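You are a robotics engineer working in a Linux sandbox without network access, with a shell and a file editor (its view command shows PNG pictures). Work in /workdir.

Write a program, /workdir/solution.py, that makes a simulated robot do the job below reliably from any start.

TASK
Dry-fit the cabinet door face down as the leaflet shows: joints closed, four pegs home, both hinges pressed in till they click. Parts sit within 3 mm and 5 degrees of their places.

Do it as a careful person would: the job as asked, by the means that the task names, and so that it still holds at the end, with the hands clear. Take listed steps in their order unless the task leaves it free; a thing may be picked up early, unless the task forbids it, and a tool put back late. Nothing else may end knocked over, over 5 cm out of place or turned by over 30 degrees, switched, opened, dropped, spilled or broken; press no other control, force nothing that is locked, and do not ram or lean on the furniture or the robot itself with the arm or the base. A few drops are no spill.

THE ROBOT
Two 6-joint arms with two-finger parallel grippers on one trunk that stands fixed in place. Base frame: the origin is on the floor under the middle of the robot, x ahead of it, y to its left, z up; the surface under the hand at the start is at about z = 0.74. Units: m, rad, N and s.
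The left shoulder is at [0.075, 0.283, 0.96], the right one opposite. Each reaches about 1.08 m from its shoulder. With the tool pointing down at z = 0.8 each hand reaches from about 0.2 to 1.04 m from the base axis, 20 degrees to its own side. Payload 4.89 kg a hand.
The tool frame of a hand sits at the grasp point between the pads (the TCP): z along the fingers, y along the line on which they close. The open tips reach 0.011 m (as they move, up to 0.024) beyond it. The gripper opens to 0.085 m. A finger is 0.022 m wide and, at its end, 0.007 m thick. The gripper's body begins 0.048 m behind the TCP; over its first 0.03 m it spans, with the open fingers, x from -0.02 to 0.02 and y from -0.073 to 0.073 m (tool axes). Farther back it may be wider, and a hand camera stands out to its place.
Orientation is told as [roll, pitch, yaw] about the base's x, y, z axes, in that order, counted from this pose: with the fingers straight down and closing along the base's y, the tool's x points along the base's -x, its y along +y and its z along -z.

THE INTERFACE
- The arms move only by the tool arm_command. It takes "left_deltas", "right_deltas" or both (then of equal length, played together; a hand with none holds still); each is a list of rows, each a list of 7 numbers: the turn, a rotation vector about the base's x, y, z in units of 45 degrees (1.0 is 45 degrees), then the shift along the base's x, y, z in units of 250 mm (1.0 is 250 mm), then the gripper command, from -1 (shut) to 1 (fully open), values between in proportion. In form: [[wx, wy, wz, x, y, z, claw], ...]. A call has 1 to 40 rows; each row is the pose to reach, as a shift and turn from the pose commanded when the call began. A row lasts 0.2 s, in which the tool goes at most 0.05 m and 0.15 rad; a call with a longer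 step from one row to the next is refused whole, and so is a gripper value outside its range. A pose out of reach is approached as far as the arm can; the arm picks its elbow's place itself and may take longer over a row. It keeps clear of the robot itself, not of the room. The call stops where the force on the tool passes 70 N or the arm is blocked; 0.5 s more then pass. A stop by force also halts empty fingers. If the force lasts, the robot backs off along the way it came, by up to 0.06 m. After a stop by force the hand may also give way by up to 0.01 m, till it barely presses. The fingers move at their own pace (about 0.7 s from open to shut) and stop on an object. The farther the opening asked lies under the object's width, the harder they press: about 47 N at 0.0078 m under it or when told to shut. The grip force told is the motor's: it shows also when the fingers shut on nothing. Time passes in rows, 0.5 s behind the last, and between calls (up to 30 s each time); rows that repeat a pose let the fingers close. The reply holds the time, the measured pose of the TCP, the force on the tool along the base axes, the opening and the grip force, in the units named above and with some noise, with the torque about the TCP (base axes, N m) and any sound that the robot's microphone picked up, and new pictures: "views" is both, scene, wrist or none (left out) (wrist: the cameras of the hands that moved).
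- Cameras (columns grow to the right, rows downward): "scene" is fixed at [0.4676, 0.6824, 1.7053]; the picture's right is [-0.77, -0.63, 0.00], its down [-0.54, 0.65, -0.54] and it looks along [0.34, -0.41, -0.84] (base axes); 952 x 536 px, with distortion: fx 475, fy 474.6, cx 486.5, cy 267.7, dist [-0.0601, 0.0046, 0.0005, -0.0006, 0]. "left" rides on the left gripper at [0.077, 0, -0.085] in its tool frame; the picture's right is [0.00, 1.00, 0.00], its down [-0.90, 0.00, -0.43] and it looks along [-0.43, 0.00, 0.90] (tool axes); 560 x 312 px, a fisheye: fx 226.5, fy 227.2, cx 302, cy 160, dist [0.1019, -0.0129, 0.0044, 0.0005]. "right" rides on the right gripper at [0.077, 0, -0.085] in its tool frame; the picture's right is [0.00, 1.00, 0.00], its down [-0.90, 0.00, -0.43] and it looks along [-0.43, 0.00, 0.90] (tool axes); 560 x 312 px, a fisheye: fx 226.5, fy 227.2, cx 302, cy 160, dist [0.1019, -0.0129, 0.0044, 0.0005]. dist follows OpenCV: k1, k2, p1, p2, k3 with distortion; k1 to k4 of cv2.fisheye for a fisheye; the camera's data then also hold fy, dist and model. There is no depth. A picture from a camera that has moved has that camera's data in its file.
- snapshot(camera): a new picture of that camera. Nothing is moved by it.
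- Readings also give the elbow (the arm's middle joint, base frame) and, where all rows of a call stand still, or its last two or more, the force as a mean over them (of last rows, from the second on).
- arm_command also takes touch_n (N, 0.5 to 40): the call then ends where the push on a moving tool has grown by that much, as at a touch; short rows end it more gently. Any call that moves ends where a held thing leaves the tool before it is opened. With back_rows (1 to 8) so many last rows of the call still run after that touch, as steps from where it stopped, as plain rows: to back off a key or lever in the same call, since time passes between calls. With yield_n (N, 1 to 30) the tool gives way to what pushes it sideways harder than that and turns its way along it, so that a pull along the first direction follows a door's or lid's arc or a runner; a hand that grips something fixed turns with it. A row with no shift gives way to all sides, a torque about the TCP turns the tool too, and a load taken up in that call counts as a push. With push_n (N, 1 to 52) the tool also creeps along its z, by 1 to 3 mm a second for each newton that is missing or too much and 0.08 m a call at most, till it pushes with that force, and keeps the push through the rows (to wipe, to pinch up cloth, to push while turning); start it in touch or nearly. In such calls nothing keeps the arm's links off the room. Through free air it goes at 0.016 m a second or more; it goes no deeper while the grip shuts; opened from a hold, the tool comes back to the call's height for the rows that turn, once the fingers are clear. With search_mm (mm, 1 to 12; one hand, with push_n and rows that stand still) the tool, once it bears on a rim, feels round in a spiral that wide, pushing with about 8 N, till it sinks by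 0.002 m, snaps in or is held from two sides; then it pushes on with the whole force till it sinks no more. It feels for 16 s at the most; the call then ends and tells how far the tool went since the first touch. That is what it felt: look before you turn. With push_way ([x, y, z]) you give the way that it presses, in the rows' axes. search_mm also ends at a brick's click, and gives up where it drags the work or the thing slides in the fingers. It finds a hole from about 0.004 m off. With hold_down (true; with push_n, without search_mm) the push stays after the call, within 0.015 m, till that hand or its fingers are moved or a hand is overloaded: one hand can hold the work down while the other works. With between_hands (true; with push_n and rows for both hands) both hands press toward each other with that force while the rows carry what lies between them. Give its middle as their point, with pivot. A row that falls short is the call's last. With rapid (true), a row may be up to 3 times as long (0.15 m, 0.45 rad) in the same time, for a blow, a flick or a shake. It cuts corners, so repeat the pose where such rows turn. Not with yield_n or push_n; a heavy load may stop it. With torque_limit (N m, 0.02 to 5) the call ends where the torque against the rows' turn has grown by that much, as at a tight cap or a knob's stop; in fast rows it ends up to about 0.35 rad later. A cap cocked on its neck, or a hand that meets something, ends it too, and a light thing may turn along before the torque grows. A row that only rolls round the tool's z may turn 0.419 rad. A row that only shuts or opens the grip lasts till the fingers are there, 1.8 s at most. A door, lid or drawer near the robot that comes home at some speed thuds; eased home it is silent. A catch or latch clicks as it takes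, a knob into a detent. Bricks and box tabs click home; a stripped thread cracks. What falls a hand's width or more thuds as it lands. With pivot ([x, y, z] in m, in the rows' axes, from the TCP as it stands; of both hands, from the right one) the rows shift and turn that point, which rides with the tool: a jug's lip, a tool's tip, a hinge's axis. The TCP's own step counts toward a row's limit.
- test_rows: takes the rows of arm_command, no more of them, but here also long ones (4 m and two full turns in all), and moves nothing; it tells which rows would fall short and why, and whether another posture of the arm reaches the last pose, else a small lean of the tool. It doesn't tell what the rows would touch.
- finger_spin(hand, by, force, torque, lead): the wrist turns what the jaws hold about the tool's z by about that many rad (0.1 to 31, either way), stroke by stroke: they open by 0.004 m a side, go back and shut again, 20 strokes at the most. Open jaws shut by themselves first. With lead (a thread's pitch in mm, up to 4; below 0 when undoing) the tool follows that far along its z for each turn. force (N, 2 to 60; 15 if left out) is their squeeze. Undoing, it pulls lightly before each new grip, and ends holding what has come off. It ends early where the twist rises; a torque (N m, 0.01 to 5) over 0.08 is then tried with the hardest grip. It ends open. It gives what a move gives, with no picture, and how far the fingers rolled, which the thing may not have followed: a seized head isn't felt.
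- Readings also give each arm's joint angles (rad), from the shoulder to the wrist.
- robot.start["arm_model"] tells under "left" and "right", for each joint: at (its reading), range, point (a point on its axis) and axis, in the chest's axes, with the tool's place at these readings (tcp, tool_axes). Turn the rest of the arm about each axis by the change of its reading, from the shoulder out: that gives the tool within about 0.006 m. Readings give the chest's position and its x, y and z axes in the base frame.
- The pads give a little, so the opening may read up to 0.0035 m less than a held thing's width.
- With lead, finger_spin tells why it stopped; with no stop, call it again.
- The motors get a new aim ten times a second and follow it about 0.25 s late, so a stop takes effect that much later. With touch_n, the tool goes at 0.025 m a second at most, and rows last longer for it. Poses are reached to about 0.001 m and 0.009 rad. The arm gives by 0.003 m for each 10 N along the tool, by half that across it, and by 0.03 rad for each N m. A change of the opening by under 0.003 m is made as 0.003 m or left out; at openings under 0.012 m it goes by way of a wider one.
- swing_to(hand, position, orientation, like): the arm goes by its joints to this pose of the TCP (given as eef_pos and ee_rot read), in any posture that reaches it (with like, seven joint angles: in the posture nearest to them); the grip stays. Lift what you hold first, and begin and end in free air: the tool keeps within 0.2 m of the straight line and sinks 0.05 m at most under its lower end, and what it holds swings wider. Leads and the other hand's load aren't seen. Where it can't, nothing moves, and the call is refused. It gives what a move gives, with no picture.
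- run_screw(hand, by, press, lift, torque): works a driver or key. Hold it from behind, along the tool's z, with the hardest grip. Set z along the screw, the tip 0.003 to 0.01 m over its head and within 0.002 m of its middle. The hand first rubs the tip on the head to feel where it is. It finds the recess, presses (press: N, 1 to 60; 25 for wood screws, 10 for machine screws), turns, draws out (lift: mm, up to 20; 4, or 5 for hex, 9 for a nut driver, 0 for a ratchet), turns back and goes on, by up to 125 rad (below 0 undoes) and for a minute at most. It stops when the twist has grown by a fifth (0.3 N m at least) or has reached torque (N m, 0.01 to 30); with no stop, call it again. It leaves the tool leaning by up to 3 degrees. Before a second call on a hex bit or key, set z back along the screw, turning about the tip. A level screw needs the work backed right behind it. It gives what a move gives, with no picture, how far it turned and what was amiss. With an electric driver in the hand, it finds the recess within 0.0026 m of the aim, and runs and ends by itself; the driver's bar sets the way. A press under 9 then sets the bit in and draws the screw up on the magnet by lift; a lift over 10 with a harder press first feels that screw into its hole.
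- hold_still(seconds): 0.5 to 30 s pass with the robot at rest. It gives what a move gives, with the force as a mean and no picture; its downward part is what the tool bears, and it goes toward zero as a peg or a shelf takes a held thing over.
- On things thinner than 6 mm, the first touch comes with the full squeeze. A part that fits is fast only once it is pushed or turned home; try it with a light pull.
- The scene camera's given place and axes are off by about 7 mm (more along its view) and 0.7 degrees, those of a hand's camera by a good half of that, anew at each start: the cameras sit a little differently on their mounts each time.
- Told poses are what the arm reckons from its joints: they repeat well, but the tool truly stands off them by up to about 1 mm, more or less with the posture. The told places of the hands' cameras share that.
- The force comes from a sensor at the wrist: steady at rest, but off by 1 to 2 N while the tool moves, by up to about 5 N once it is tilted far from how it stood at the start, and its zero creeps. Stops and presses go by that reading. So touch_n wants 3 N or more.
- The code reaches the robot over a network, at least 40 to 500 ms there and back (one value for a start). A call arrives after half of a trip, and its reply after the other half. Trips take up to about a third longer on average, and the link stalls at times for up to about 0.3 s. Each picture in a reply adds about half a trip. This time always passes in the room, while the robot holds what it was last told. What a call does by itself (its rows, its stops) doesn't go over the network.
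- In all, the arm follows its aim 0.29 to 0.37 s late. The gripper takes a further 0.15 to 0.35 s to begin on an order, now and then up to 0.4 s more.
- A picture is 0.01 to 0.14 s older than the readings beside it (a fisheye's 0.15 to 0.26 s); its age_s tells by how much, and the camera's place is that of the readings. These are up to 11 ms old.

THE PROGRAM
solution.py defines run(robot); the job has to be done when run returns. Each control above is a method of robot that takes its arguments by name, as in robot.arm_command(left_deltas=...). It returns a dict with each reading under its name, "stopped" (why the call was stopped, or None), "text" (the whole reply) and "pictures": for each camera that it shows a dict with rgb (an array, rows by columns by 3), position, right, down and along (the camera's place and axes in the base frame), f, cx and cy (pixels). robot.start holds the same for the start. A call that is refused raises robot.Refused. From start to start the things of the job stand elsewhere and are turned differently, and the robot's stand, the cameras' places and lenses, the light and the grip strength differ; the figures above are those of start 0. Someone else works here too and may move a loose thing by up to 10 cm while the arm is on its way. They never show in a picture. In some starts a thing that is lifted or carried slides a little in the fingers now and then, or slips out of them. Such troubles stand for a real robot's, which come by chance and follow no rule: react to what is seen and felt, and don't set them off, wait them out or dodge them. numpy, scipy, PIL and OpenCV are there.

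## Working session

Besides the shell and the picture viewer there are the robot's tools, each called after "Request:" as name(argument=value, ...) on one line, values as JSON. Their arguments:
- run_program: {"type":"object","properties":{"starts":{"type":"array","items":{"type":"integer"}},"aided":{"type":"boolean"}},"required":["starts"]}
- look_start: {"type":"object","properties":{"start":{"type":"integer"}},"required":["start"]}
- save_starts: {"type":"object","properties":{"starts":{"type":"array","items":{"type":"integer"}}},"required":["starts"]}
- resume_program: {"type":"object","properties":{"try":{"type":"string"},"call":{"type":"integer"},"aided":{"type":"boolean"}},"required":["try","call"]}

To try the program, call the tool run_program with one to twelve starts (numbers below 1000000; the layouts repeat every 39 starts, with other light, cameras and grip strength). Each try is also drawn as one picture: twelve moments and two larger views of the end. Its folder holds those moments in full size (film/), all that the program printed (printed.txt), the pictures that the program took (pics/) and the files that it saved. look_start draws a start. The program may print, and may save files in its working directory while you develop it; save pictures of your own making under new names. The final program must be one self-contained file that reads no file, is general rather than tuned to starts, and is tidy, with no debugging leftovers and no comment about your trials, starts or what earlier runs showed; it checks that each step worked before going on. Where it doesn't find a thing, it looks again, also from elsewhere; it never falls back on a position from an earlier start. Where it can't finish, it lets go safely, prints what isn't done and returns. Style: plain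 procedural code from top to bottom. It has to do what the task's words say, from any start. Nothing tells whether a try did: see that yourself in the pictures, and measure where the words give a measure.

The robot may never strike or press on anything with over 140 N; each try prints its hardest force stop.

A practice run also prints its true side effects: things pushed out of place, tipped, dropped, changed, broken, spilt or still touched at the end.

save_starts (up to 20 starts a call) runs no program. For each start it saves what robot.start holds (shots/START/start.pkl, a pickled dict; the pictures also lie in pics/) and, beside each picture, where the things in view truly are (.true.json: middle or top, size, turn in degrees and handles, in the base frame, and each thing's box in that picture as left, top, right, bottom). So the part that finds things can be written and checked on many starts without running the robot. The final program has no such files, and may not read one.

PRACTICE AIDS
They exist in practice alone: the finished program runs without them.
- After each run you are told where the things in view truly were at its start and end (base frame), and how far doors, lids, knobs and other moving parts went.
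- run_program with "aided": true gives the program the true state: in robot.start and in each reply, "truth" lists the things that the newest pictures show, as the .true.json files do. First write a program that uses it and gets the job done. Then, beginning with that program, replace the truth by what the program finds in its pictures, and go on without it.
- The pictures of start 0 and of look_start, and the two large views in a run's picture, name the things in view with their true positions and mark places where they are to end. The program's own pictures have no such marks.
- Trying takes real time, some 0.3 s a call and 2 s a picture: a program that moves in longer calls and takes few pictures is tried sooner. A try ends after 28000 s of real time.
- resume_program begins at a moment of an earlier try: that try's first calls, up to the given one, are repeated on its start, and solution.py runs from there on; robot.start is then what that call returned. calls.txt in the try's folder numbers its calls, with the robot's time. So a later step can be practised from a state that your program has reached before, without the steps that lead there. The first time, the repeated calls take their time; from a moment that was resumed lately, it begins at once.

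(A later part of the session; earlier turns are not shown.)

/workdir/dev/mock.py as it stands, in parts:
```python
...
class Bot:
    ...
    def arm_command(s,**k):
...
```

```bash
cd /workdir; sed -n 1,330p runs/009_start2/trace.txt | cut -c1-200
```

```text
## ==== step hinge stile cpu 0
1 2.8 right n=10 {} p=[0.5198, -0.5498, 1.0607] r=[0.0, 0.0, 0.0] F=[0.0, 0.8, 0.3] w=0.0853  
2 5.9 left n=12 {} p=[0.6598, 0.66, 1.0201] r=[0.0, 0.0, -0.002] F=[-0.2, 0.4, -0.4] w=0.0853  
4 8.6 left n=9 {} p=[0.6606, 0.4299, 1.0197] r=[0.0, 0.0, -0.002] F=[0.0, 0.2, -0.3] w=0.0853  
6 11.3 left n=9 {} p=[0.6592, 0.1899, 1.0203] r=[0.002, 0.0, 0.007] F=[0.9, 0.7, -0.9] w=0.0853  
8 13.6 left n=7 {} p=[0.8202, 0.1904, 1.0194] r=[-0.002, -0.085, 0.0] F=[0.3, 0.8, 0.0] w=0.0853  
10 16.2 left n=9 {} p=[0.8202, 0.4301, 1.0206] r=[0.001, -0.089, -0.002] F=[0.1, -0.7, -0.1] w=0.0853  
12 18.9 left n=9 {} p=[0.8201, 0.6602, 1.0197] r=[-0.002, -0.087, 0.0] F=[-0.4, -0.1, -0.6] w=0.0853  
14 21.9 left n=11 {} p=[0.52, 0.5493, 1.0597] r=[0.0, 0.0, -0.002] F=[1.0, 0.2, 0.2] w=0.0853  
15 25.7 right n=15 {} p=[0.6603, -0.0596, 1.0194] r=[0.0, 0.0, -0.002] F=[0.1, 0.5, -0.1] w=0.0853  
17 28.2 right n=8 {} p=[0.6601, -0.2504, 1.02] r=[0.0, 0.0, 0.0] F=[0.4, 0.9, -0.2] w=0.0853  
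19 30.6 right n=8 {} p=[0.6595, -0.4399, 1.02] r=[0.0, 0.0, 0.0] F=[0.3, 1.1, 0.0] w=0.0853  
21 32.9 right n=7 {} p=[0.8205, -0.4396, 1.02] r=[0.0, -0.086, -0.002] F=[-0.6, 0.2, 0.1] w=0.0853  
23 35.4 right n=8 {} p=[0.8195, -0.2501, 1.02] r=[0.0, -0.086, -0.002] F=[-0.2, 0.1, 0.6] w=0.0853  
25 37.8 right n=8 {} p=[0.8201, -0.0602, 1.0202] r=[0.0, -0.086, 0.007] F=[-0.3, -0.1, 0.1] w=0.0853  
27 44.2 right n=12 {} p=[0.8738, 0.0489, 0.8963] r=[-0.002, -0.356, 1.222] F=[-0.3, 0.9, 0.5] w=0.0853  
29 47.7 right n=12 {} p=[0.8179, 0.1276, 0.8959] r=[0.004, -0.347, -0.003] F=[-0.5, 0.2, 1.1] w=0.0853  
31 49.9 right n=5 {} p=[0.8633, 0.1284, 0.8346] r=[0.0, -0.518, -0.002] F=[-1.2, 0.3, 1.8] w=0.0853  
33 54.0 right n=14 {} p=[0.7731, 0.0847, 0.9173] r=[0.003, -0.005, -1.218] F=[0.6, 0.3, 0.1] w=0.0853  
35 59.0 right n=19 {} p=[0.7938, 0.0384, 0.9169] r=[-0.003, 0.0, 1.204] F=[0.1, 1.2, 0.1] w=0.0853  
36 61.6 right n=9 {} p=[0.8025, 0.0212, 0.9165] r=[-0.003, 0.0, 2.092] F=[-0.3, 0.6, 0.0] w=0.0853  
## calibrated right [0.8995 0.1295 0.768 ] ((0.9224024266396456), 1615) [0.0016 0.0057 0.0038]
38 67.3 right n=21 {} p=[0.5191, -0.5498, 1.0602] r=[-0.002, 0.0, 0.003] F=[-0.2, 0.8, 0.0] w=0.0853  
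39 71.5 left n=16 {} p=[0.871, 0.1018, 0.9179] r=[0.002, 0.001, 1.223] F=[-0.2, 0.0, -1.1] w=0.0853  
41 75.0 left n=12 {} p=[0.8672, 0.1286, 0.9171] r=[-0.004, 0.0, 0.004] F=[0.2, 0.3, -0.3] w=0.0853  
43 77.2 left n=5 {} p=[0.8881, 0.1277, 0.8434] r=[0.0, -0.176, -0.001] F=[-0.1, -0.1, 0.7] w=0.0853  
45 81.0 left n=13 {} p=[0.881, 0.1846, 0.9093] r=[0.007, -0.176, -1.223] F=[0.0, 0.2, -0.7] w=0.0853  
47 83.9 left n=9 {} p=[0.8821, 0.1714, 0.9165] r=[-0.005, 0.002, -2.093] F=[-0.1, 0.1, -0.1] w=0.0853  
## calibrated left [0.8997 0.1297 0.768 ] ((0.9617225995422338), 1668) [ 0.0048 -0.0019 -0.0028]
## leaflet [  0. -14.   0.] 0.00deg
## candidates plain stile [(0.92), (0.61), (0.56), (0.45)]
## found plain stile [ 0.7238 -0.314   0.7679] yaw -110.0 lean 7.0
## candidates rail [(0.99), (0.85), (0.58), (0.53), (0.47)]
## found rail [0.7662 0.0006 0.768 ] yaw -30.0 lean 0.0
## found rail [ 0.7353 -0.1702  0.7672] yaw -90.1 lean 2.2
## candidates plank [(1.0), (0.98), (0.97), (0.71), (0.63), (0.25)]
## found plank [0.7357 0.4298 0.761 ] yaw 90.0 lean 0.0
## found plank [0.7357 0.3449 0.761 ] yaw 90.0 lean 0.0
## found plank [0.7355 0.5147 0.761 ] yaw 90.0 lean 0.0
## candidates hinge [(0.98), (0.93), (0.5), (0.48), (0.41), (0.33), (0.32)]
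## found hinge [0.7543 0.2664 0.7611] yaw -155.8 lean 106.0
## found hinge [0.9532 0.5204 0.7568] yaw 169.0 lean 110.9
## candidates peg [(0.98), (0.97), (0.97), (0.95), (0.63), (0.61), (0.61)]
## found peg [ 0.8998 -0.1909  0.769 ] yaw 0.4 lean 0.0
## found peg [ 0.9003 -0.0707  0.769 ] yaw 0.1 lean 0.0
## found peg [ 0.8998 -0.1507  0.769 ] yaw -0.0 lean 0.0
## found peg [ 0.9003 -0.1107  0.769 ] yaw 0.0 lean 0.0
## ==== step rail cpu 31
## take rail [0.7662 0.0006 0.768 ] yaw -30.0 lean 0.0 left cost 0.4 tool [0.766 0.001 0.774] [-0.  0. 60.] -> [0.757 0.005 0.774] [-0. -0.  0.] True
49 111.4 left n=19 {} p=[0.7118, 0.0885, 0.8769] r=[0.002, -0.007, 0.293] F=[0.9, 0.5, 0.0] w=0.0632  
50 113.7 left n=8 {} p=[0.6579, 0.063, 0.8643] r=[0.0, 0.0, 1.044] F=[0.0, 0.7, 0.3] w=0.0632  
52 115.8 left n=5 {} p=[0.7656, 0.0002, 0.8636] r=[0.0, 0.0, 1.044] F=[-0.1, 0.1, -1.4] w=0.0632  
## confirm rail 0.97 rail [0.7663 0.0008 0.7678] yaw -30.0 lean 0.2 moved [ 0.1  0.1 -0.2] -0.01deg
## groove 0.485692918621802
54 117.5 left n=4 {} p=[0.7666, 0.0009, 0.8025] r=[0.0, 0.0, 1.052] F=[-0.4, 0.2, -0.7] w=0.0632  
55 120.1 left n=9 {'touch_n': 7} p=[0.7665, 0.0008, 0.774] r=[0.0, 0.0, 1.052] F=[0.0, -0.1, -0.1] w=0.0632  
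56 121.2 left n=2 {} p=[0.7657, 0.0012, 0.7743] r=[-0.002, 0.0, 1.044] F=[-0.3, 0.0, 0.5] w=0.0632  
57 122.4 left n=2 {} p=[0.7665, 0.001, 0.7741] r=[0.0, 0.0, 1.044] F=[-0.4, 0.3, 0.3] w=0.0632  
58 123.5 left n=2 {} p=[0.7665, 0.001, 0.7741] r=[0.0, 0.0, 1.044] F=[-0.4, -0.2, 0.6] w=0.0632  
59 125.8 left n=2 {} p=[0.7662, 0.0, 0.7745] r=[0.0, 0.0, 1.044] F=[-0.9, 1.0, 3.6] w=0.0499  
60 127.4 left n=4 {} p=[0.7658, -0.0, 0.804] r=[0.0, 0.0, 1.044] F=[0.3, -0.2, -1.3] w=0.0499  
61 130.7 left n=12 {} p=[0.757, 0.0049, 0.7988] r=[0.0, 0.0, 0.007] F=[1.1, 0.3, -1.2] w=0.0499  
62 133.5 left n=10 {'touch_n': 5} p=[0.7574, 0.005, 0.7746] r=[0.0, 0.0, -0.002] F=[-0.9, 0.1, -0.6] w=0.0499  
63 135.0 left n=2 {} p=[0.7574, 0.005, 0.7746] r=[-0.002, 0.0, -0.002] F=[-0.9, 0.1, 0.5] w=0.0608  
64 136.6 left n=4 {} p=[0.7567, 0.0052, 0.845] r=[-0.002, -0.002, -0.002] F=[-0.2, -0.4, -1.1] w=0.0608  
65 139.0 left n=6 {} p=[0.7609, 0.119, 0.8626] r=[0.007, 0.004, -0.002] F=[-0.3, 0.1, -0.9] w=0.0848  
67 141.2 left n=5 {} p=[0.8407, 0.0197, 0.8626] r=[-0.004, -0.003, -0.002] F=[0.1, 0.2, 0.0] w=0.0848  
## remeasure hinge stile 0.97 242 moved [-0.2 -0.   0. ] -0.02deg
## confirm rail 0.96 rail [0.7583 0.0053 0.7654] yaw -89.8 lean 6.9 moved [ 1.6  0.6 -2.6] 0.11deg
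## groove -0.033743543408539786
69 143.3 left n=5 {} p=[0.7578, 0.0146, 0.8415] r=[-0.117, -0.007, 0.007] F=[-0.1, 1.0, 0.6] w=0.0629  
70 144.6 left n=3 {} p=[0.7578, 0.0094, 0.7988] r=[-0.117, -0.005, 0.007] F=[0.1, 0.6, 0.4] w=0.0629  
71 147.0 left n=8 {'touch_n': 7} p=[0.7585, 0.0064, 0.7716] r=[-0.127, -0.011, 0.0] F=[-1.3, 0.5, 0.3] w=0.0629  
72 148.2 left n=2 {} p=[0.7583, 0.0056, 0.7719] r=[-0.124, -0.003, 0.0] F=[-0.2, 0.5, -0.2] w=0.0629  
73 149.3 left n=2 {} p=[0.7586, 0.0061, 0.7714] r=[-0.115, -0.007, 0.009] F=[0.0, 0.5, -0.7] w=0.0629  
74 150.5 left n=2 {} p=[0.7585, 0.0061, 0.7717] r=[-0.125, -0.01, 0.0] F=[-0.7, 0.0, 0.5] w=0.0629  
75 152.9 left n=2 {} p=[0.7586, 0.0059, 0.7735] r=[-0.119, -0.012, 0.0] F=[0.0, 1.4, 3.3] w=0.0512  
76 154.6 left n=4 {'touch_n': 6} p=[0.7656, 0.0049, 0.773] r=[-0.01, 0.002, -0.002] F=[-0.5, 0.1, 1.6] w=0.0504  
77 155.8 left n=2 {} p=[0.7666, 0.0042, 0.7733] r=[0.007, 0.002, -0.002] F=[0.1, -0.1, -0.3] w=0.0499  
78 157.0 left n=2 {} p=[0.7665, 0.0043, 0.7731] r=[-0.005, -0.002, -0.002] F=[-0.2, 0.3, -0.6] w=0.0499  
79 159.1 left n=2 {} p=[0.7667, 0.005, 0.775] r=[0.002, 0.0, 0.005] F=[0.2, 0.2, -0.9] w=0.0499  
80 162.5 left n=28 {'touch_n': 5} p=[0.7722, 0.005, 0.7748] r=[0.002, -0.002, 0.005] F=[-1.9, 0.2, -0.7] w=0.0499 stopped in row 14 (left hand): the force on the tool changed by as much as was asked; 
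## slid rail 0 0 jammed True left 26.3 F [-1.9  0.2 -0.7]
81 164.1 left n=4 {} p=[0.7685, 0.0048, 0.7754] r=[0.002, 0.0, 0.005] F=[0.1, 0.6, -1.3] w=0.0499  
82 166.2 left n=2 {'touch_n': 6} p=[0.7668, 0.0057, 0.7738] r=[0.002, 0.0, -0.003] F=[0.8, 0.2, -0.6] w=0.0499  
83 167.3 left n=2 {} p=[0.7662, 0.0048, 0.7731] r=[0.002, 0.0, -0.003] F=[0.9, -0.5, -0.6] w=0.0499  
84 168.5 left n=2 {} p=[0.7666, 0.0056, 0.7747] r=[-0.005, 0.003, 0.005] F=[0.9, -0.2, -0.5] w=0.0499  
85 169.6 left n=2 {} p=[0.7666, 0.0054, 0.7743] r=[0.003, 0.0, 0.005] F=[1.1, -0.1, -1.8] w=0.0499  
86 174.1 left n=28 {'touch_n': 5} p=[0.7753, 0.0052, 0.7734] r=[-0.004, -0.002, -0.003] F=[-0.8, 0.0, -2.1] w=0.0499 stopped in row 19 (left hand): the force on the tool changed by as much as was aske
## slid rail 0.0007 0 jammed True left 23.2 F [-0.8  0.  -2.1]
87 175.7 left n=4 {} p=[0.7713, 0.0053, 0.7737] r=[-0.002, -0.005, -0.003] F=[0.1, -0.3, -1.7] w=0.0499  
88 177.0 left n=3 {'touch_n': 6} p=[0.7663, 0.0042, 0.774] r=[0.002, 0.004, -0.004] F=[0.7, 0.4, -1.2] w=0.0499  
89 178.2 left n=2 {} p=[0.7663, 0.004, 0.7748] r=[-0.002, -0.005, 0.007] F=[0.5, 0.1, -1.4] w=0.0499  
90 179.3 left n=2 {} p=[0.7669, 0.0038, 0.7735] r=[0.002, 0.003, -0.001] F=[0.5, 0.0, -1.0] w=0.0499  
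91 180.5 left n=2 {} p=[0.767, 0.004, 0.7743] r=[0.002, 0.003, -0.001] F=[0.4, -0.3, -0.7] w=0.0499  
92 184.1 left n=27 {'touch_n': 5} p=[0.7724, 0.0035, 0.7734] r=[0.0, -0.002, 0.002] F=[-0.9, -0.2, -0.3] w=0.0499 stopped in row 15 (left hand): the force on the tool changed by as much as was asked; 
## slid rail -0.0007 0 jammed True left 26.1 F [-0.9 -0.2 -0.3]
93 185.6 left n=4 {} p=[0.7684, 0.0042, 0.774] r=[0.0, 0.0, 0.0] F=[0.3, -0.3, -0.9] w=0.0499  
94 186.8 left n=2 {'touch_n': 6} p=[0.7668, 0.0045, 0.7749] r=[0.0, 0.0, 0.0] F=[0.9, -0.6, -1.0] w=0.0499  
95 187.9 left n=2 {} p=[0.7668, 0.0045, 0.7748] r=[0.0, 0.0, 0.0] F=[0.9, -0.8, -0.8] w=0.0499  
96 189.1 left n=2 {} p=[0.7659, 0.0047, 0.7747] r=[0.0, 0.0, 0.0] F=[0.7, -0.4, -0.3] w=0.0499  
97 190.2 left n=2 {} p=[0.7668, 0.0046, 0.7752] r=[0.0, 0.0, 0.0] F=[1.1, 0.3, -0.9] w=0.0499  
98 193.8 left n=28 {'touch_n': 5} p=[0.7725, 0.0044, 0.7746] r=[0.0, 0.0, 0.0] F=[-0.3, -0.7, -1.5] w=0.0499 stopped in row 15 (left hand): the force on the tool changed by as much as was asked; the c
## slid rail 0 0.0007 jammed True left 26.0 F [-0.3 -0.7 -1.5]
99 195.3 left n=4 {} p=[0.7685, 0.004, 0.775] r=[0.0, 0.0, 0.0] F=[0.3, -0.5, -1.4] w=0.0499  
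100 196.7 left n=2 {'touch_n': 6} p=[0.7667, 0.005, 0.7737] r=[0.0, 0.0, 0.0] F=[0.7, 0.3, -1.0] w=0.0499  
101 197.8 left n=2 {} p=[0.7663, 0.0042, 0.7733] r=[0.0, 0.0, 0.0] F=[0.5, -0.7, -0.6] w=0.0499  
102 199.0 left n=2 {} p=[0.7664, 0.0042, 0.7733] r=[0.0, 0.0, 0.0] F=[0.6, -0.7, -0.1] w=0.0499  
103 200.2 left n=2 {} p=[0.7668, 0.0055, 0.7729] r=[0.0, 0.0, 0.0] F=[0.5, 0.1, -0.1] w=0.0499  
104 206.5 left n=28 {'touch_n': 5} p=[0.7821, 0.0045, 0.7734] r=[-0.007, 0.0, 0.002] F=[-0.4, 0.4, -1.9] w=0.0499  
105 209.8 left n=23 {'touch_n': 5} p=[0.7899, 0.0044, 0.773] r=[-0.005, 0.001, 0.004] F=[0.3, 0.1, -2.2] w=0.0499 stopped in row 13 (left hand): the force on the tool changed by as much as was asked; 
## slid rail 0 -0.0007 jammed False left 8.6 F [ 0.3  0.1 -2.2]
106 211.4 left n=2 {} p=[0.7899, 0.0044, 0.7733] r=[0.003, -0.002, 0.004] F=[0.0, -0.1, -0.7] w=0.0611  
107 212.9 left n=4 {} p=[0.7896, 0.0042, 0.8435] r=[0.003, -0.002, 0.004] F=[0.2, -0.1, -0.1] w=0.0611  
108 214.9 left n=5 {} p=[0.7495, 0.0668, 0.8631] r=[-0.002, 0.002, -0.002] F=[0.5, 0.4, 0.5] w=0.0853  
110 217.0 left n=5 {} p=[0.8398, 0.0175, 0.863] r=[-0.002, 0.003, -0.002] F=[-0.1, 0.5, 0.1] w=0.0853  
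## remeasure hinge stile 0.97 243 moved [ 0.2 -0.3  0. ] -0.18deg
## remeasure rail 0.96 136 moved [-0.3 -0.5  0. ] 0.34deg
## gap rail [-8.7 -0.6 -0. ] 0.52deg 8.69
112 219.6 left n=8 {} p=[0.6686, 0.0042, 0.8118] r=[0.002, -0.007, 0.003] F=[-0.7, 0.5, 0.3] w=0.0120  
113 222.2 left n=9 {'touch_n': 7} p=[0.6693, 0.0039, 0.781] r=[-0.003, 0.005, 0.003] F=[0.2, -0.2, 0.6] w=0.0120  
114 224.6 left n=8 {'touch_n': 5} p=[0.6788, 0.0047, 0.7816] r=[0.005, 0.002, 0.004] F=[-0.3, -0.1, 0.0] w=0.0120  
115 229.2 left n=23 {'touch_n': 5} p=[0.6844, 0.0042, 0.7821] r=[0.003, -0.002, -0.002] F=[-1.6, -0.9, -0.3] w=0.0120 stopped in row 21 (left hand): the force on the tool changed by as much as was ask
## pushed rail from 14.7 left [ 1.1 -0.4  0.6] -0.15deg F [-1.6 -0.9 -0.3]
116 230.6 left n=3 {} p=[0.6797, 0.0047, 0.7819] r=[0.003, -0.004, -0.002] F=[0.6, -0.7, -0.4] w=0.0120  
117 232.2 left n=3 {} p=[0.6803, 0.0044, 0.8317] r=[0.003, -0.004, -0.002] F=[0.2, 0.4, 0.3] w=0.0120  
118 234.4 left n=6 {} p=[0.7486, 0.0675, 0.8626] r=[-0.003, -0.004, -0.002] F=[-0.5, -0.5, -0.2] w=0.0853  
120 236.6 left n=5 {} p=[0.84, 0.0168, 0.8625] r=[-0.001, 0.003, -0.002] F=[0.1, -0.5, 0.2] w=0.0853  
## remeasure hinge stile 0.97 233 moved [0.5 0.  0. ] 0.24deg
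## remeasure rail 0.96 126 moved [ 1.6 -0.4  0. ] 0.19deg
## gap rail [ 0.6 -0.  -0. ] -0.04deg 0.59
## ==== step rail cpu 34
## take hinge [0.7543 0.2664 0.7611] yaw -155.8 lean 106.0 left cost 0.7 tool [0.757 0.269 0.78 ] [   3.   -2. -156.] -> [0.617 0.603 0.771] [ 0.  0. 30.] True
122 243.3 left n=19 {} p=[0.7405, 0.3079, 0.8668] r=[0.033, -0.042, -2.465] F=[-0.3, -0.5, -0.3] w=0.0317  
123 244.9 left n=4 {} p=[0.7306, 0.3379, 0.8674] r=[0.049, -0.031, -2.721] F=[0.3, -0.3, 0.1] w=0.0317  
125 246.7 left n=4 {} p=[0.758, 0.2745, 0.8699] r=[0.054, -0.036, -2.721] F=[-0.6, 1.0, -0.3] w=0.0317  
## confirm hinge 0.92 hinge [0.7531 0.2662 0.7606] yaw -156.5 lean 103.0 moved [-1.3 -0.3 -0.5] -0.58deg
127 248.4 left n=4 {} p=[0.7549, 0.2672, 0.8083] r=[0.0, 0.017, -2.73] F=[-0.4, -0.3, 0.7] w=0.0317  
128 251.0 left n=9 {'touch_n': 7} p=[0.7553, 0.2669, 0.7796] r=[0.0, 0.016, -2.73] F=[0.1, 0.1, 0.5] w=0.0317  
129 252.3 left n=2 {} p=[0.7556, 0.2677, 0.7803] r=[0.0, 0.016, -2.73] F=[0.7, 0.2, 0.2] w=0.0317  
130 253.4 left n=2 {} p=[0.7556, 0.2677, 0.7802] r=[0.0, 0.016, -2.73] F=[0.5, -0.3, -0.1] w=0.0317  
131 254.6 left n=2 {} p=[0.7551, 0.2665, 0.7803] r=[0.0, 0.016, -2.73] F=[0.1, 0.1, -0.1] w=0.0317  
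132 256.3 left n=2 {} p=[0.7552, 0.2665, 0.7803] r=[-0.002, 0.016, -2.738] F=[0.2, -0.5, 0.4] w=0.0179  
133 257.9 left n=4 {} p=[0.7554, 0.2666, 0.8097] r=[0.0, 0.017, -2.738] F=[-0.4, -0.3, -1.1] w=0.0179  
134 262.7 left n=19 {} p=[0.6545, 0.5128, 0.8098] r=[0.007, 0.002, -0.356] F=[-0.2, -0.6, -0.3] w=0.0179  
135 265.4 left n=10 {} p=[0.6171, 0.6034, 0.7968] r=[0.0, 0.005, 0.525] F=[0.0, 0.2, -0.5] w=0.0179  
136 268.2 left n=10 {'touch_n': 5} p=[0.6168, 0.6031, 0.7713] r=[0.0, 0.007, 0.524] F=[0.6, 0.3, 1.0] w=0.0179  
137 269.8 left n=2 {} p=[0.6168, 0.603, 0.7713] r=[0.005, 0.0, 0.523] F=[0.5, -0.7, 0.7] w=0.0289  
138 271.3 left n=4 {} p=[0.6166, 0.6025, 0.8413] r=[0.0, 0.002, 0.524] F=[0.7, -0.3, -0.6] w=0.0289  
## take rail [ 0.7353 -0.1702  0.7672] yaw -90.1 lean 2.2 left cost 1.7 tool [ 0.735 -0.17   0.773] [  2.  -0. 180.] -> [0.757 0.254 0.774] [-0. -0.  0.] True
139 276.4 left n=20 {} p=[0.6947, 0.1801, 0.8581] r=[0.001, -0.026, -1.88] F=[-0.6, 0.4, -0.4] w=0.0629  
140 279.6 left n=12 {} p=[0.7362, -0.0417, 0.8585] r=[0.033, -0.007, -3.14] F=[0.6, -0.2, -1.2] w=0.0629  
142 281.8 left n=6 {} p=[0.7353, -0.1665, 0.8628] r=[0.045, -0.002, 3.135] F=[-0.1, -0.1, -0.2] w=0.0629  
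## confirm rail 0.84 rail [ 0.7351 -0.1696  0.7677] yaw -90.0 lean 3.4 moved [-0.2  0.6  0.5] 0.14deg
## groove 0.3554243871029972
144 283.5 left n=4 {} p=[0.735, -0.167, 0.8017] r=[0.058, 0.0, -3.14] F=[0.0, 0.4, 0.5] w=0.0629  
145 285.9 left n=8 {'touch_n': 7} p=[0.7353, -0.17, 0.7741] r=[0.058, 0.0, -3.14] F=[0.0, -0.2, 0.3] w=0.0629  
< truncated lines 158-187 >
...73 331.5 left n=3 {'touch_n': 6} p=[0.7641, 0.2544, 0.7743] r=[0.003, -0.002, 0.0] F=[0.0, -1.1, 1.6] w=0.0499 stopped in row 3 (left hand): the force on the tool changed by as much as was asked; the
174 332.6 left n=2 {} p=[0.7672, 0.2553, 0.7746] r=[0.003, -0.003, 0.0] F=[-0.1, -1.5, -0.2] w=0.0499  
175 333.8 left n=2 {} p=[0.7684, 0.2549, 0.7746] r=[-0.002, -0.003, 0.0] F=[0.4, -1.0, 5.0] w=0.0499  
176 335.0 left n=2 {} p=[0.7671, 0.2553, 0.7746] r=[-0.002, -0.003, 0.0] F=[-0.3, 0.1, 2.9] w=0.0499  
177 336.6 left n=29 {'touch_n': 5} p=[0.7683, 0.2549, 0.7743] r=[0.002, -0.003, 0.0] F=[0.4, -0.2, 1.2] w=0.0499 stopped in row 5 (left hand): the force on the tool changed by as much as was asked; th
## slid rail 0.0007 0 jammed True left 31.2 F [ 0.4 -0.2  1.2]
178 338.2 left n=4 {} p=[0.765, 0.2546, 0.7743] r=[0.002, -0.005, 0.002] F=[2.6, -0.2, 1.6] w=0.0499  
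179 339.3 left n=2 {'touch_n': 6} p=[0.7656, 0.2544, 0.7742] r=[0.002, 0.0, 0.002] F=[1.3, 0.4, -0.5] w=0.0499 stopped in row 2 (left hand): the force on the tool changed by as much as was asked; the 
180 340.5 left n=2 {} p=[0.7674, 0.2536, 0.7743] r=[0.002, 0.0, 0.004] F=[-1.3, -1.0, 3.3] w=0.0499  
181 341.7 left n=2 {} p=[0.7672, 0.2536, 0.7743] r=[0.002, 0.0, -0.005] F=[0.2, 0.3, 1.6] w=0.0499  
182 342.8 left n=2 {} p=[0.7672, 0.2535, 0.7744] r=[-0.003, -0.001, 0.002] F=[0.2, -0.8, 1.2] w=0.0499  
183 343.9 left n=29 {'touch_n': 5} p=[0.7671, 0.2538, 0.7744] r=[-0.002, -0.001, 0.002] F=[-0.1, -0.1, -0.7] w=0.0499 stopped in row 2 (left hand): the force on the tool changed by as much as was aske
## slid rail -0.0007 0 jammed True left 32.4 F [-0.1 -0.1 -0.7]
184 345.6 left n=4 {} p=[0.7636, 0.2538, 0.7744] r=[0.0, -0.004, 0.002] F=[1.8, -1.1, 1.5] w=0.0499  
185 347.0 left n=3 {'touch_n': 6} p=[0.767, 0.2543, 0.7746] r=[-0.002, -0.002, 0.004] F=[-0.6, -0.9, 0.0] w=0.0499  
186 348.2 left n=2 {} p=[0.7682, 0.2541, 0.7746] r=[0.002, 0.004, -0.005] F=[0.8, -0.1, -0.7] w=0.0499  
187 349.3 left n=2 {} p=[0.7665, 0.2544, 0.7744] r=[-0.003, 0.0, 0.002] F=[0.4, -0.1, -0.2] w=0.0499  
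188 350.5 left n=2 {} p=[0.7684, 0.2541, 0.7745] r=[-0.002, 0.0, 0.002] F=[-0.4, -0.4, -0.7] w=0.0499  
189 356.6 left n=27 {'touch_n': 5} p=[0.7831, 0.255, 0.7744] r=[-0.002, 0.0, -0.005] F=[-0.1, 0.5, -0.6] w=0.0499  
190 362.0 left n=23 {'touch_n': 5} p=[0.8003, 0.2544, 0.7754] r=[-0.002, 0.005, 0.0] F=[-2.8, -1.2, -1.1] w=0.0499  
## slid rail 0 0.0007 jammed False left -0.8 F [-2.8 -1.2 -1.1]
191 363.6 left n=2 {} p=[0.8011, 0.2536, 0.7754] r=[0.005, 0.002, 0.0] F=[0.1, -0.4, 0.6] w=0.0608  
192 365.1 left n=4 {} p=[0.8008, 0.2539, 0.8457] r=[0.005, 0.002, 0.0] F=[-0.2, -0.7, -0.2] w=0.0608  
193 367.2 left n=5 {} p=[0.7502, 0.1918, 0.8628] r=[-0.005, -0.004, 0.0] F=[0.6, 0.0, 0.3] w=0.0848  
195 369.4 left n=5 {} p=[0.8414, 0.2423, 0.863] r=[-0.002, 0.005, -0.002] F=[0.7, -1.4, -0.1] w=0.0848  
## remeasure hinge stile 0.98 223 moved [-0.2 -0.7  0. ] -0.03deg
## remeasure rail 0.96 123 moved [-0.6 -0.4  0. ] -0.09deg
## gap rail [ 0.4  0.3 -0. ] -0.06deg 0.41
## ==== step plank cpu 39
## take plank [0.7357 0.3449 0.761 ] yaw -90.0 lean 0.0 left cost 0.6 tool [0.736 0.345 0.772] [-0.  0.  0.] -> [0.66  0.129 0.772] [ 0.  0. 90.] True
197 371.8 left n=5 {} p=[0.7361, 0.2197, 0.8624] r=[0.005, 0.0, 0.0] F=[0.5, -0.6, -0.3] w=0.0629  
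199 373.8 left n=5 {} p=[0.7356, 0.3448, 0.8625] r=[-0.005, -0.003, 0.0] F=[0.4, -1.7, -0.7] w=0.0629  
## confirm plank 0.99 plank [0.7356 0.3447 0.7617] yaw -90.1 lean 0.3 moved [-0.1 -0.3  0.7] -0.08deg
201 375.6 left n=4 {} p=[0.7359, 0.3444, 0.8] r=[0.003, -0.003, 0.0] F=[-0.4, -0.9, 0.1] w=0.0629  
202 377.9 left n=8 {'touch_n': 7} p=[0.7354, 0.3447, 0.7719] r=[0.003, -0.003, 0.0] F=[1.2, -0.6, 0.5] w=0.0629  
203 379.1 left n=2 {} p=[0.7352, 0.345, 0.7724] r=[-0.001, 0.009, 0.0] F=[0.4, -0.4, -0.5] w=0.0629  
204 380.2 left n=2 {} p=[0.7352, 0.3451, 0.7726] r=[-0.005, 0.0, 0.0] F=[0.6, 0.2, -0.1] w=0.0629  
205 381.4 left n=2 {} p=[0.7361, 0.3443, 0.7727] r=[0.003, -0.003, 0.0] F=[0.7, -0.9, -0.2] w=0.0629  
206 383.7 left n=2 {} p=[0.7361, 0.3441, 0.7719] r=[0.003, -0.003, 0.0] F=[0.7, -0.7, 0.9] w=0.0499  
207 385.2 left n=4 {} p=[0.736, 0.3443, 0.8025] r=[0.003, -0.003, 0.0] F=[0.0, -1.1, -0.7] w=0.0499  
208 389.6 left n=17 {} p=[0.6603, 0.1287, 0.7972] r=[0.002, 0.002, 1.571] F=[0.3, -0.1, -0.4] w=0.0499  
209 392.4 left n=10 {'touch_n': 5} p=[0.6606, 0.129, 0.7719] r=[0.002, 0.0, 1.571] F=[0.1, -0.3, -0.1] w=0.0499  
210 394.0 left n=2 {} p=[0.6606, 0.129, 0.7719] r=[0.002, 0.0, 1.571] F=[0.1, -0.4, -0.4] w=0.0611  
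211 395.5 left n=4 {} p=[0.6603, 0.129, 0.8425] r=[0.0, 0.0, 1.571] F=[1.0, 0.4, 0.0] w=0.0611  
212 400.0 left n=16 {} p=[0.7112, 0.0588, 0.8621] r=[0.0, 0.001, 0.002] F=[0.5, -0.7, -1.1] w=0.0853  
214 402.4 left n=6 {} p=[0.7112, 0.1991, 0.8635] r=[0.0, 0.001, 0.002] F=[0.5, -1.2, -0.1] w=0.0853  
## remeasure rail 0.97 127 moved [-0.2 -0.1  0. ] 0.06deg
## remeasure rail 0.87 123 moved [-0.2  0.1  0. ] 0.01deg
## confirm plank 0.99 plank [0.6604 0.1276 0.7623] yaw 0.1 lean 0.9 moved [ 0.2 -1.1  1.3] 0.18deg
## rail ends apart 0.25024370770571425 yaws [(0.09), (-0.08)]
216 406.7 left n=16 {} p=[0.661, 0.1275, 0.8426] r=[-0.002, -0.007, 1.569] F=[0.2, -1.0, 0.8] w=0.0632  
217 408.1 left n=3 {} p=[0.6605, 0.1278, 0.8002] r=[0.002, 0.002, 1.569] F=[1.0, -0.6, -0.4] w=0.0632  
218 410.5 left n=8 {'touch_n': 7} p=[0.6607, 0.128, 0.7721] r=[0.002, 0.002, 1.569] F=[0.1, -0.3, 0.2] w=0.0632  
219 411.6 left n=2 {} p=[0.6607, 0.128, 0.7721] r=[0.002, 0.002, 1.578] F=[-0.1, -0.2, -0.3] w=0.0632  
220 412.8 left n=2 {} p=[0.6603, 0.1269, 0.7732] r=[-0.007, -0.002, 1.571] F=[0.4, -0.7, -0.6] w=0.0632  
221 413.9 left n=2 {} p=[0.6611, 0.1283, 0.7717] r=[0.002, -0.005, 1.571] F=[0.1, -1.2, -0.3] w=0.0632  
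222 416.4 left n=2 {} p=[0.661, 0.1283, 0.7718] r=[0.004, -0.005, 1.571] F=[0.2, -1.0, 0.4] w=0.0499  
223 417.8 left n=3 {} p=[0.6606, 0.1285, 0.7787] r=[0.002, -0.005, 1.571] F=[0.4, -0.6, -1.2] w=0.0499  
224 421.1 left n=13 {'touch_n': 6} p=[0.6944, 0.1288, 0.7789] r=[-0.002, 0.005, 1.571] F=[0.7, 0.4, -0.4] w=0.0499  
225 422.3 left n=2 {} p=[0.6942, 0.1287, 0.7785] r=[0.004, -0.002, 1.571] F=[0.0, -0.7, -0.2] w=0.0499  
226 423.5 left n=2 {} p=[0.6956, 0.1294, 0.7793] r=[0.002, 0.0, 1.571] F=[0.0, 0.6, 0.0] w=0.0499  
227 424.6 left n=2 {} p=[0.6943, 0.1289, 0.7793] r=[-0.005, 0.003, 1.571] F=[0.2, 0.5, -0.1] w=0.0499  
228 431.2 left n=29 {'touch_n': 5} p=[0.7105, 0.1295, 0.7781] r=[0.003, -0.002, 1.57] F=[0.2, -0.5, -0.1] w=0.0499  
229 440.9 left n=40 {'touch_n': 5} p=[0.7891, 0.1284, 0.7783] r=[-0.002, -0.001, 1.569] F=[0.6, 0.1, -1.6] w=0.0499  
230 446.3 left n=23 {'touch_n': 5} p=[0.8323, 0.1286, 0.7789] r=[-0.002, -0.003, 1.569] F=[-0.8, -0.9, -3.0] w=0.0499  
## slid plank 0 0 jammed False left 18.3 F [-0.8 -0.9 -3. ]
231 447.8 left n=2 {} p=[0.8327, 0.1282, 0.7801] r=[-0.002, -0.003, 1.569] F=[-0.1, -0.5, 0.6] w=0.0611  
232 450.4 left n=4 {} p=[0.8327, 0.1282, 0.8492] r=[-0.002, -0.003, 1.569] F=[0.2, -0.6, -0.3] w=0.0611  
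233 454.7 left n=17 {} p=[0.7902, 0.1295, 0.7975] r=[-0.002, 0.005, 0.002] F=[0.5, -0.2, 1.1] w=0.0853  
234 457.3 left n=9 {'touch_n': 7} p=[0.7908, 0.1292, 0.7677] r=[0.002, -0.007, 0.002] F=[0.5, -0.6, 0.3] w=0.0853  
235 460.9 left n=14 {'touch_n': 4} p=[0.8094, 0.1281, 0.7679] r=[-0.002, 0.005, 0.002] F=[0.1, -0.7, -0.4] w=0.0853  
236 464.6 left n=24 {'touch_n': 4} p=[0.8143, 0.1283, 0.7676] r=[-0.004, 0.005, 0.0] F=[-1.0, -0.9, 0.0] w=0.0853 stopped in row 16 (left hand): the force on the tool changed by as much as was asked; 
## pushed plank from 23.9 left [ 0.1 -0.3 -0. ] -0.04deg F [-1.  -0.9  0. ]
237 466.0 left n=3 {} p=[0.8093, 0.1292, 0.7675] r=[-0.002, 0.005, 0.002] F=[1.1, -0.3, 0.4] w=0.0853  
238 467.4 left n=3 {} p=[0.8092, 0.1291, 0.8171] r=[-0.002, 0.005, 0.002] F=[0.3, -0.4, -0.1] w=0.0853  
239 469.5 left n=5 {} p=[0.861, 0.0687, 0.8633] r=[0.005, -0.004, 0.0] F=[0.5, -0.5, 0.6] w=0.0853  
241 471.7 left n=5 {} p=[0.8616, 0.1884, 0.8628] r=[-0.004, -0.002, 0.0] F=[0.5, -0.7, 0.2] w=0.0853  
## remeasure hinge stile 0.99 251 moved [ 0.2 -0.1  0. ] 0.03deg
## remeasure plank 0.98 48 moved [ 0.4 -0.   0. ] 0.09deg
## gap plank [ 0.2  0.1 -0. ] 0.06deg 0.36
## ==== step plank cpu 43
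## take plank [0.7357 0.4298 0.761 ] yaw -90.0 lean 0.0 left cost 0.6 tool [0.736 0.43  0.772] [-0. -0.  0.] -> [0.66  0.129 0.772] [ 0.  0. 90.] True
243 474.3 left n=6 {} p=[0.7355, 0.3042, 0.8624] r=[0.0, 0.004, 0.0] F=[0.5, -0.3, 0.2] w=0.0632  
245 476.4 left n=5 {} p=[0.7359, 0.4303, 0.8624] r=[0.004, 0.0, -0.002] F=[0.0, -1.1, 0.5] w=0.0632  
## confirm plank 0.99 plank [0.7357 0.4298 0.7614] yaw -90.0 lean 0.2 moved [-0.1 -0.1  0.4] -0.07deg
247 478.1 left n=4 {} p=[0.736, 0.4292, 0.8002] r=[0.004, 0.0, -0.002] F=[0.2, 0.3, 0.7] w=0.0632  
248 480.4 left n=8 {'touch_n': 7} p=[0.7359, 0.4303, 0.7723] r=[-0.004, 0.003, -0.002] F=[-0.4, -0.2, 0.2] w=0.0632  
249 481.6 left n=2 {} p=[0.7354, 0.4297, 0.7723] r=[-0.007, -0.005, 0.007] F=[0.3, -0.1, 1.2] w=0.0632  
250 482.8 left n=2 {} p=[0.7355, 0.4295, 0.7723] r=[0.003, 0.0, -0.001] F=[1.2, -0.3, 1.0] w=0.0632  
251 483.9 left n=2 {} p=[0.7359, 0.4303, 0.772] r=[0.003, 0.0, -0.001] F=[0.4, -0.7, 0.8] w=0.0632  
252 486.4 left n=2 {} p=[0.7359, 0.4302, 0.7721] r=[0.005, -0.002, -0.001] F=[-0.8, -0.6, 4.3] w=0.0499  
253 488.0 left n=4 {} p=[0.7357, 0.4303, 0.802] r=[0.003, 0.0, -0.001] F=[0.4, -0.9, -1.0] w=0.0499  
254 492.9 left n=20 {} p=[0.6605, 0.1283, 0.7977] r=[-0.002, 0.002, 1.567] F=[-0.8, -0.5, 0.2] w=0.0499  
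255 495.7 left n=10 {'touch_n': 5} p=[0.6605, 0.1284, 0.7725] r=[0.0, 0.0, 1.576] F=[0.3, -0.6, 1.8] w=0.0499  
256 497.3 left n=2 {} p=[0.6605, 0.1284, 0.7725] r=[0.002, 0.0, 1.576] F=[0.7, -0.4, 0.0] w=0.0611  
257 498.8 left n=4 {} p=[0.6603, 0.1285, 0.8425] r=[0.0, 0.0, 1.576] F=[0.1, -0.2, -0.2] w=0.0611  
258 503.2 left n=16 {} p=[0.7114, 0.0586, 0.8624] r=[-0.002, 0.003, -0.002] F=[-0.5, -0.5, 0.3] w=0.0853  
260 505.6 left n=6 {} p=[0.7115, 0.1991, 0.8631] r=[0.004, -0.009, 0.0] F=[0.1, -0.8, 0.7] w=0.0853  
## remeasure rail 0.96 120 moved [ 0.  -0.3 -0. ] -0.21deg
## remeasure rail 0.93 116 moved [ 0.1 -1.2  0. ] 0.17deg
## confirm plank 0.98 plank [0.6605 0.1276 0.7616] yaw 0.4 lean 0.7 moved [ 0.1 -1.1  0.6] 0.42deg
## rail ends apart 0.2487509380570157 yaws [(-0.12), (0.09)]
262 509.9 left n=16 {} p=[0.6608, 0.1276, 0.8429] r=[-0.003, 0.007, 1.576] F=[-0.1, -0.2, 1.2] w=0.0632  
263 511.2 left n=3 {} p=[0.6608, 0.1275, 0.7995] r=[0.002, -0.005, 1.576] F=[0.5, -0.8, 1.1] w=0.0632  
264 513.6 left n=8 {'touch_n': 7} p=[0.6607, 0.1278, 0.7728] r=[-0.003, 0.007, 1.576] F=[0.1, -0.5, 0.6] w=0.0632  
265 514.8 left n=2 {} p=[0.6606, 0.1276, 0.7728] r=[0.002, -0.005, 1.576] F=[-0.3, -0.3, 0.2] w=0.0632  
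266 515.9 left n=2 {} p=[0.6607, 0.1274, 0.7716] r=[0.002, -0.005, 1.576] F=[-0.5, -0.8, 0.3] w=0.0632  
267 517.1 left n=2 {} p=[0.6605, 0.128, 0.7729] r=[-0.003, 0.007, 1.585] F=[0.2, -0.5, 0.6] w=0.0632  
268 519.5 left n=2 {} p=[0.6598, 0.1282, 0.7729] r=[-0.002, 0.007, 1.585] F=[0.4, -0.5, 0.7] w=0.0499  
269 520.9 left n=3 {} p=[0.6605, 0.1277, 0.7785] r=[-0.002, 0.007, 1.585] F=[-0.3, -0.1, -0.6] w=0.0499  
270 524.3 left n=13 {'touch_n': 6} p=[0.6939, 0.1281, 0.7786] r=[-0.005, -0.002, 1.567] F=[0.2, -0.4, -0.3] w=0.0499  
271 525.4 left n=2 {} p=[0.6954, 0.1287, 0.7794] r=[0.007, 0.003, 1.567] F=[0.1, -0.3, 0.3] w=0.0499  
272 526.6 left n=2 {} p=[0.6945, 0.1285, 0.779] r=[-0.005, -0.002, 1.576] F=[1.0, -0.9, 0.0] w=0.0499  
273 527.8 left n=2 {} p=[0.6945, 0.1285, 0.7787] r=[0.003, -0.005, 1.567] F=[0.5, -0.6, -0.2] w=0.0499  
274 531.5 left n=29 {'touch_n': 5} p=[0.702, 0.1279, 0.7793] r=[0.005, 0.003, 1.57] F=[-0.6, -0.2, 1.0] w=0.0499 stopped in row 16 (left hand): the force on the tool changed by as much as was asked; t
## slid plank 0 0 jammed True left 98.7 F [-0.6 -0.2  1. ]
275 533.1 left n=4 {} p=[0.6984, 0.1283, 0.779] r=[0.005, 0.002, 1.572] F=[0.5, 0.4, 0.4] w=0.0499  
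276 534.4 left n=3 {'touch_n': 6} p=[0.6941, 0.129, 0.7783] r=[-0.002, 0.006, 1.573] F=[0.2, -0.4, -0.8] w=0.0499  
277 535.6 left n=2 {} p=[0.6949, 0.1287, 0.7792] r=[-0.005, -0.003, 1.564] F=[0.5, -0.7, -0.3] w=0.0499  
278 536.8 left n=2 {} p=[0.6942, 0.1291, 0.7792] r=[0.002, -0.007, 1.573] F=[0.8, -0.6, -0.8] w=0.0499  
279 537.9 left n=2 {} p=[0.6952, 0.1287, 0.7788] r=[0.005, 0.002, 1.573] F=[0.4, -0.4, 0.0] w=0.0499  
280 541.1 left n=27 {'touch_n': 5} p=[0.7011, 0.129, 0.7789] r=[-0.004, 0.004, 1.572] F=[0.8, -0.4, 0.0] w=0.0499 stopped in row 13 (left hand): the force on the tool changed by as much as was asked; 
## slid plank 0.0007 0 jammed True left 99.6 F [ 0.8 -0.4  0. ]
281 542.7 left n=4 {} p=[0.6968, 0.1293, 0.7785] r=[-0.002, 0.005, 1.572] F=[0.5, -0.9, -0.8] w=0.0499  
282 543.9 left n=2 {'touch_n': 6} p=[0.6944, 0.1275, 0.7785] r=[-0.002, 0.005, 1.572] F=[0.7, 0.1, 0.1] w=0.0499  
283 545.0 left n=2 {} p=[0.6943, 0.1272, 0.7796] r=[0.003, -0.007, 1.573] F=[0.8, -0.2, -0.5] w=0.0499  
284 546.2 left n=2 {} p=[0.6951, 0.1278, 0.7782] r=[0.005, 0.002, 1.564] F=[0.2, 0.5, 0.1] w=0.0499  
285 547.3 left n=2 {} p=[0.6952, 0.1277, 0.7791] r=[-0.005, -0.004, 1.572] F=[0.2, -0.1, -0.5] w=0.0499  
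286 553.5 left n=27 {'touch_n': 5} p=[0.7101, 0.1274, 0.7793] r=[-0.003, 0.0, 1.572] F=[0.2, -0.4, -1.0] w=0.0499  
287 561.9 left n=38 {'touch_n': 5} p=[0.7827, 0.1278, 0.7794] r=[0.0, 0.005, 1.573] F=[0.3, 0.3, 0.1] w=0.0499  
## slid plank -0.0007 0 jammed False left 18.0 F [0.3 0.3 0.1]
288 563.4 left n=2 {} p=[0.7825, 0.1281, 0.7784] r=[0.0, 0.005, 1.573] F=[-0.8, -0.2, 1.1] w=0.0608  
289 565.0 left n=4 {} p=[0.7827, 0.1282, 0.8491] r=[0.0, 0.005, 1.573] F=[0.6, -0.7, 0.3] w=0.0608  
290 569.4 left n=17 {} p=[0.7409, 0.1282, 0.7972] r=[0.005, -0.003, -0.005] F=[0.6, -0.2, 1.0] w=0.0848  
291 571.9 left n=9 {'touch_n': 7} p=[0.7402, 0.1288, 0.7679] r=[-0.004, 0.0, 0.004] F=[0.0, -0.5, 0.4] w=0.0848  
292 575.7 left n=15 {'touch_n': 4} p=[0.7609, 0.1288, 0.7672] r=[-0.004, 0.0, 0.004] F=[0.4, -0.1, 0.6] w=0.0848  
293 578.9 left n=20 {'touch_n': 4} p=[0.7643, 0.1283, 0.7671] r=[0.002, -0.001, -0.002] F=[-0.3, -0.1, -0.3] w=0.0848 stopped in row 13 (left hand): the force on the tool changed by as much as was ask
## pushed plank from 23.7 left [-0.1 -0.3 -0.5] -0.15deg F [-0.3 -0.1 -0.3]
294 580.2 left n=3 {} p=[0.7596, 0.129, 0.7673] r=[0.002, -0.001, -0.002] F=[-0.2, 0.4, 0.4] w=0.0848  
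295 581.6 left n=3 {} p=[0.7596, 0.1289, 0.8179] r=[0.002, -0.001, -0.002] F=[1.1, -0.7, 0.1] w=0.0848  
296 583.7 left n=5 {} p=[0.8113, 0.0684, 0.8623] r=[0.004, 0.002, -0.002] F=[-0.2, 0.2, 0.8] w=0.0848  
298 585.9 left n=5 {} p=[0.8117, 0.189, 0.8633] r=[-0.002, 0.002, -0.002] F=[0.5, -0.7, 0.8] w=0.0848  
## remeasure hinge stile 0.98 184 moved [ 0.1 -0.1  0. ] -0.05deg
## remeasure plank 0.98 48 moved [ 0.3 -0.   0. ] -0.03deg
```

```bash
cd /workdir; cp solution.py /tmp/solution_009.py; cp -r src /tmp/src_009; cat > solution.py <<'EOF'
import numpy as np
from scipy.spatial.transform import Rotation as Rot
def run(robot):
    rd=dict(robot.start); h='left'
    P=np.array(rd[h+'_eef_pos']); R=Rot.from_euler('xyz',rd[h+'_ee_rot'])
    S={'P':P,'R':R}
    out=open('e.txt','w')
    def go(tag,p,r,n,rep=1,**k):
        dp=np.array(p)-S['P']; dr=(r*S['R'].inv()).as_rotvec()
        rows=[[*(dr*(i+1)/n/(np.pi/4)),*(dp*(i+1)/n/.25),0.4] for i in range(n)]
        rows+=[rows[-1]]*rep
        a=robot.arm_command(left_deltas=rows,**k)
        S['P'],S['R']=np.array(p),r
        e=(np.array(a[h+'_eef_pos'])-p)*1000; er=(Rot.from_euler('xyz',a[h+'_ee_rot'])*r.inv()).as_rotvec()*1000
        out.write("%s t=%.1f d=%s e=%s er=%s J=%s\n"%(tag,a['clock'],(dp*1000).round(1),e.round(1),er.round(0),a[h+'_joint angles'])); out.flush()
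    rng=np.random.default_rng(0)
    for name,base,r0 in (('down',np.array([.76,.1,.87]),Rot.identity()),('tilt',np.array([.88,.1,.89]),Rot.from_euler('xyz',[0,-.35,0.3]))):
        go(name,base,r0,10)
        for i in range(8): go('rand',base+rng.uniform(-.003,.003,3),r0,1)
        for i in range(4): go('still',S['P'],r0,1)
        for i in range(6): go('slowx',S['P']+[.003,0,0],r0,5)
        for i in range(5): go('slowz',S['P']-[0,0,.003],r0,5)
        for i in range(5): go('tiny',S['P']+[0,.0002,0],r0,1)
        for i in range(4): go('norep',S['P']+[0,-.02,0],r0,1,0)
        for i in range(3): go('long',S['P']+[0,.02,0],r0,1,6)
EOF
```

```text
(no output)
```

Request:
run_program(starts=[2])

```text
start 2: the program ran to its end; ended at 109 s after 72 calls; force stops 0; side effects: none; picture: runs/010_start2/film.png
truly, at the start (base frame, m): plain stile middle [0.724, -0.313, 0.758], turned 160.0 degrees; grooved rail middle [0.766, 0.001, 0.758], turned 150.0 degrees; grooved rail middle [0.735, -0.17, 0.758], turned 90.0 degrees; beadboard plank middle [0.735, 0.345, 0.755], turned 0.0 degrees; beadboard plank middle [0.735, 0.43, 0.755], turned 0.0 degrees; beadboard plank middle [0.735, 0.515, 0.755], turned 0.0 degrees; walnut peg middle [0.9, -0.07, 0.769], turned -90.0 degrees; walnut peg middle [0.9, -0.11, 0.769], turned -90.0 degrees; walnut peg middle [0.9, -0.15, 0.769], turned -90.0 degrees; walnut peg middle [0.9, -0.19, 0.769], turned -90.0 degrees; cup hinge middle [0.753, 0.266, 0.761], turned 113.0 degrees; cup hinge middle [0.953, 0.52, 0.757], turned 78.0 degrees; door parts board middle [0.775, 0.13, 0.751], turned -90.0 degrees; hinge stile middle [0.9, 0.13, 0.758], turned -90.0 degrees
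truly, at the end (base frame, m): plain stile middle [0.724, -0.313, 0.758], turned 160.0 degrees; grooved rail middle [0.766, 0.001, 0.758], turned 150.0 degrees; grooved rail middle [0.735, -0.17, 0.758], turned 90.0 degrees; beadboard plank middle [0.735, 0.345, 0.755], turned 0.0 degrees; beadboard plank middle [0.735, 0.43, 0.755], turned 0.0 degrees; beadboard plank middle [0.735, 0.515, 0.755], turned 0.0 degrees; walnut peg middle [0.9, -0.07, 0.769], turned -90.0 degrees; walnut peg middle [0.9, -0.11, 0.769], turned -90.0 degrees; walnut peg middle [0.9, -0.15, 0.769], turned -90.0 degrees; walnut peg middle [0.9, -0.19, 0.769], turned -90.0 degrees; cup hinge middle [0.753, 0.266, 0.761], turned 113.0 degrees; cup hinge middle [0.953, 0.52, 0.757], turned 78.0 degrees; hinge stile middle [0.9, 0.13, 0.758], turned -90.0 degrees; cabinet door leaflet middle [1.068, 0.115, 0.873], turned -89.0 degrees; door parts board middle [0.775, 0.13, 0.751], turned -90.0 degrees
```

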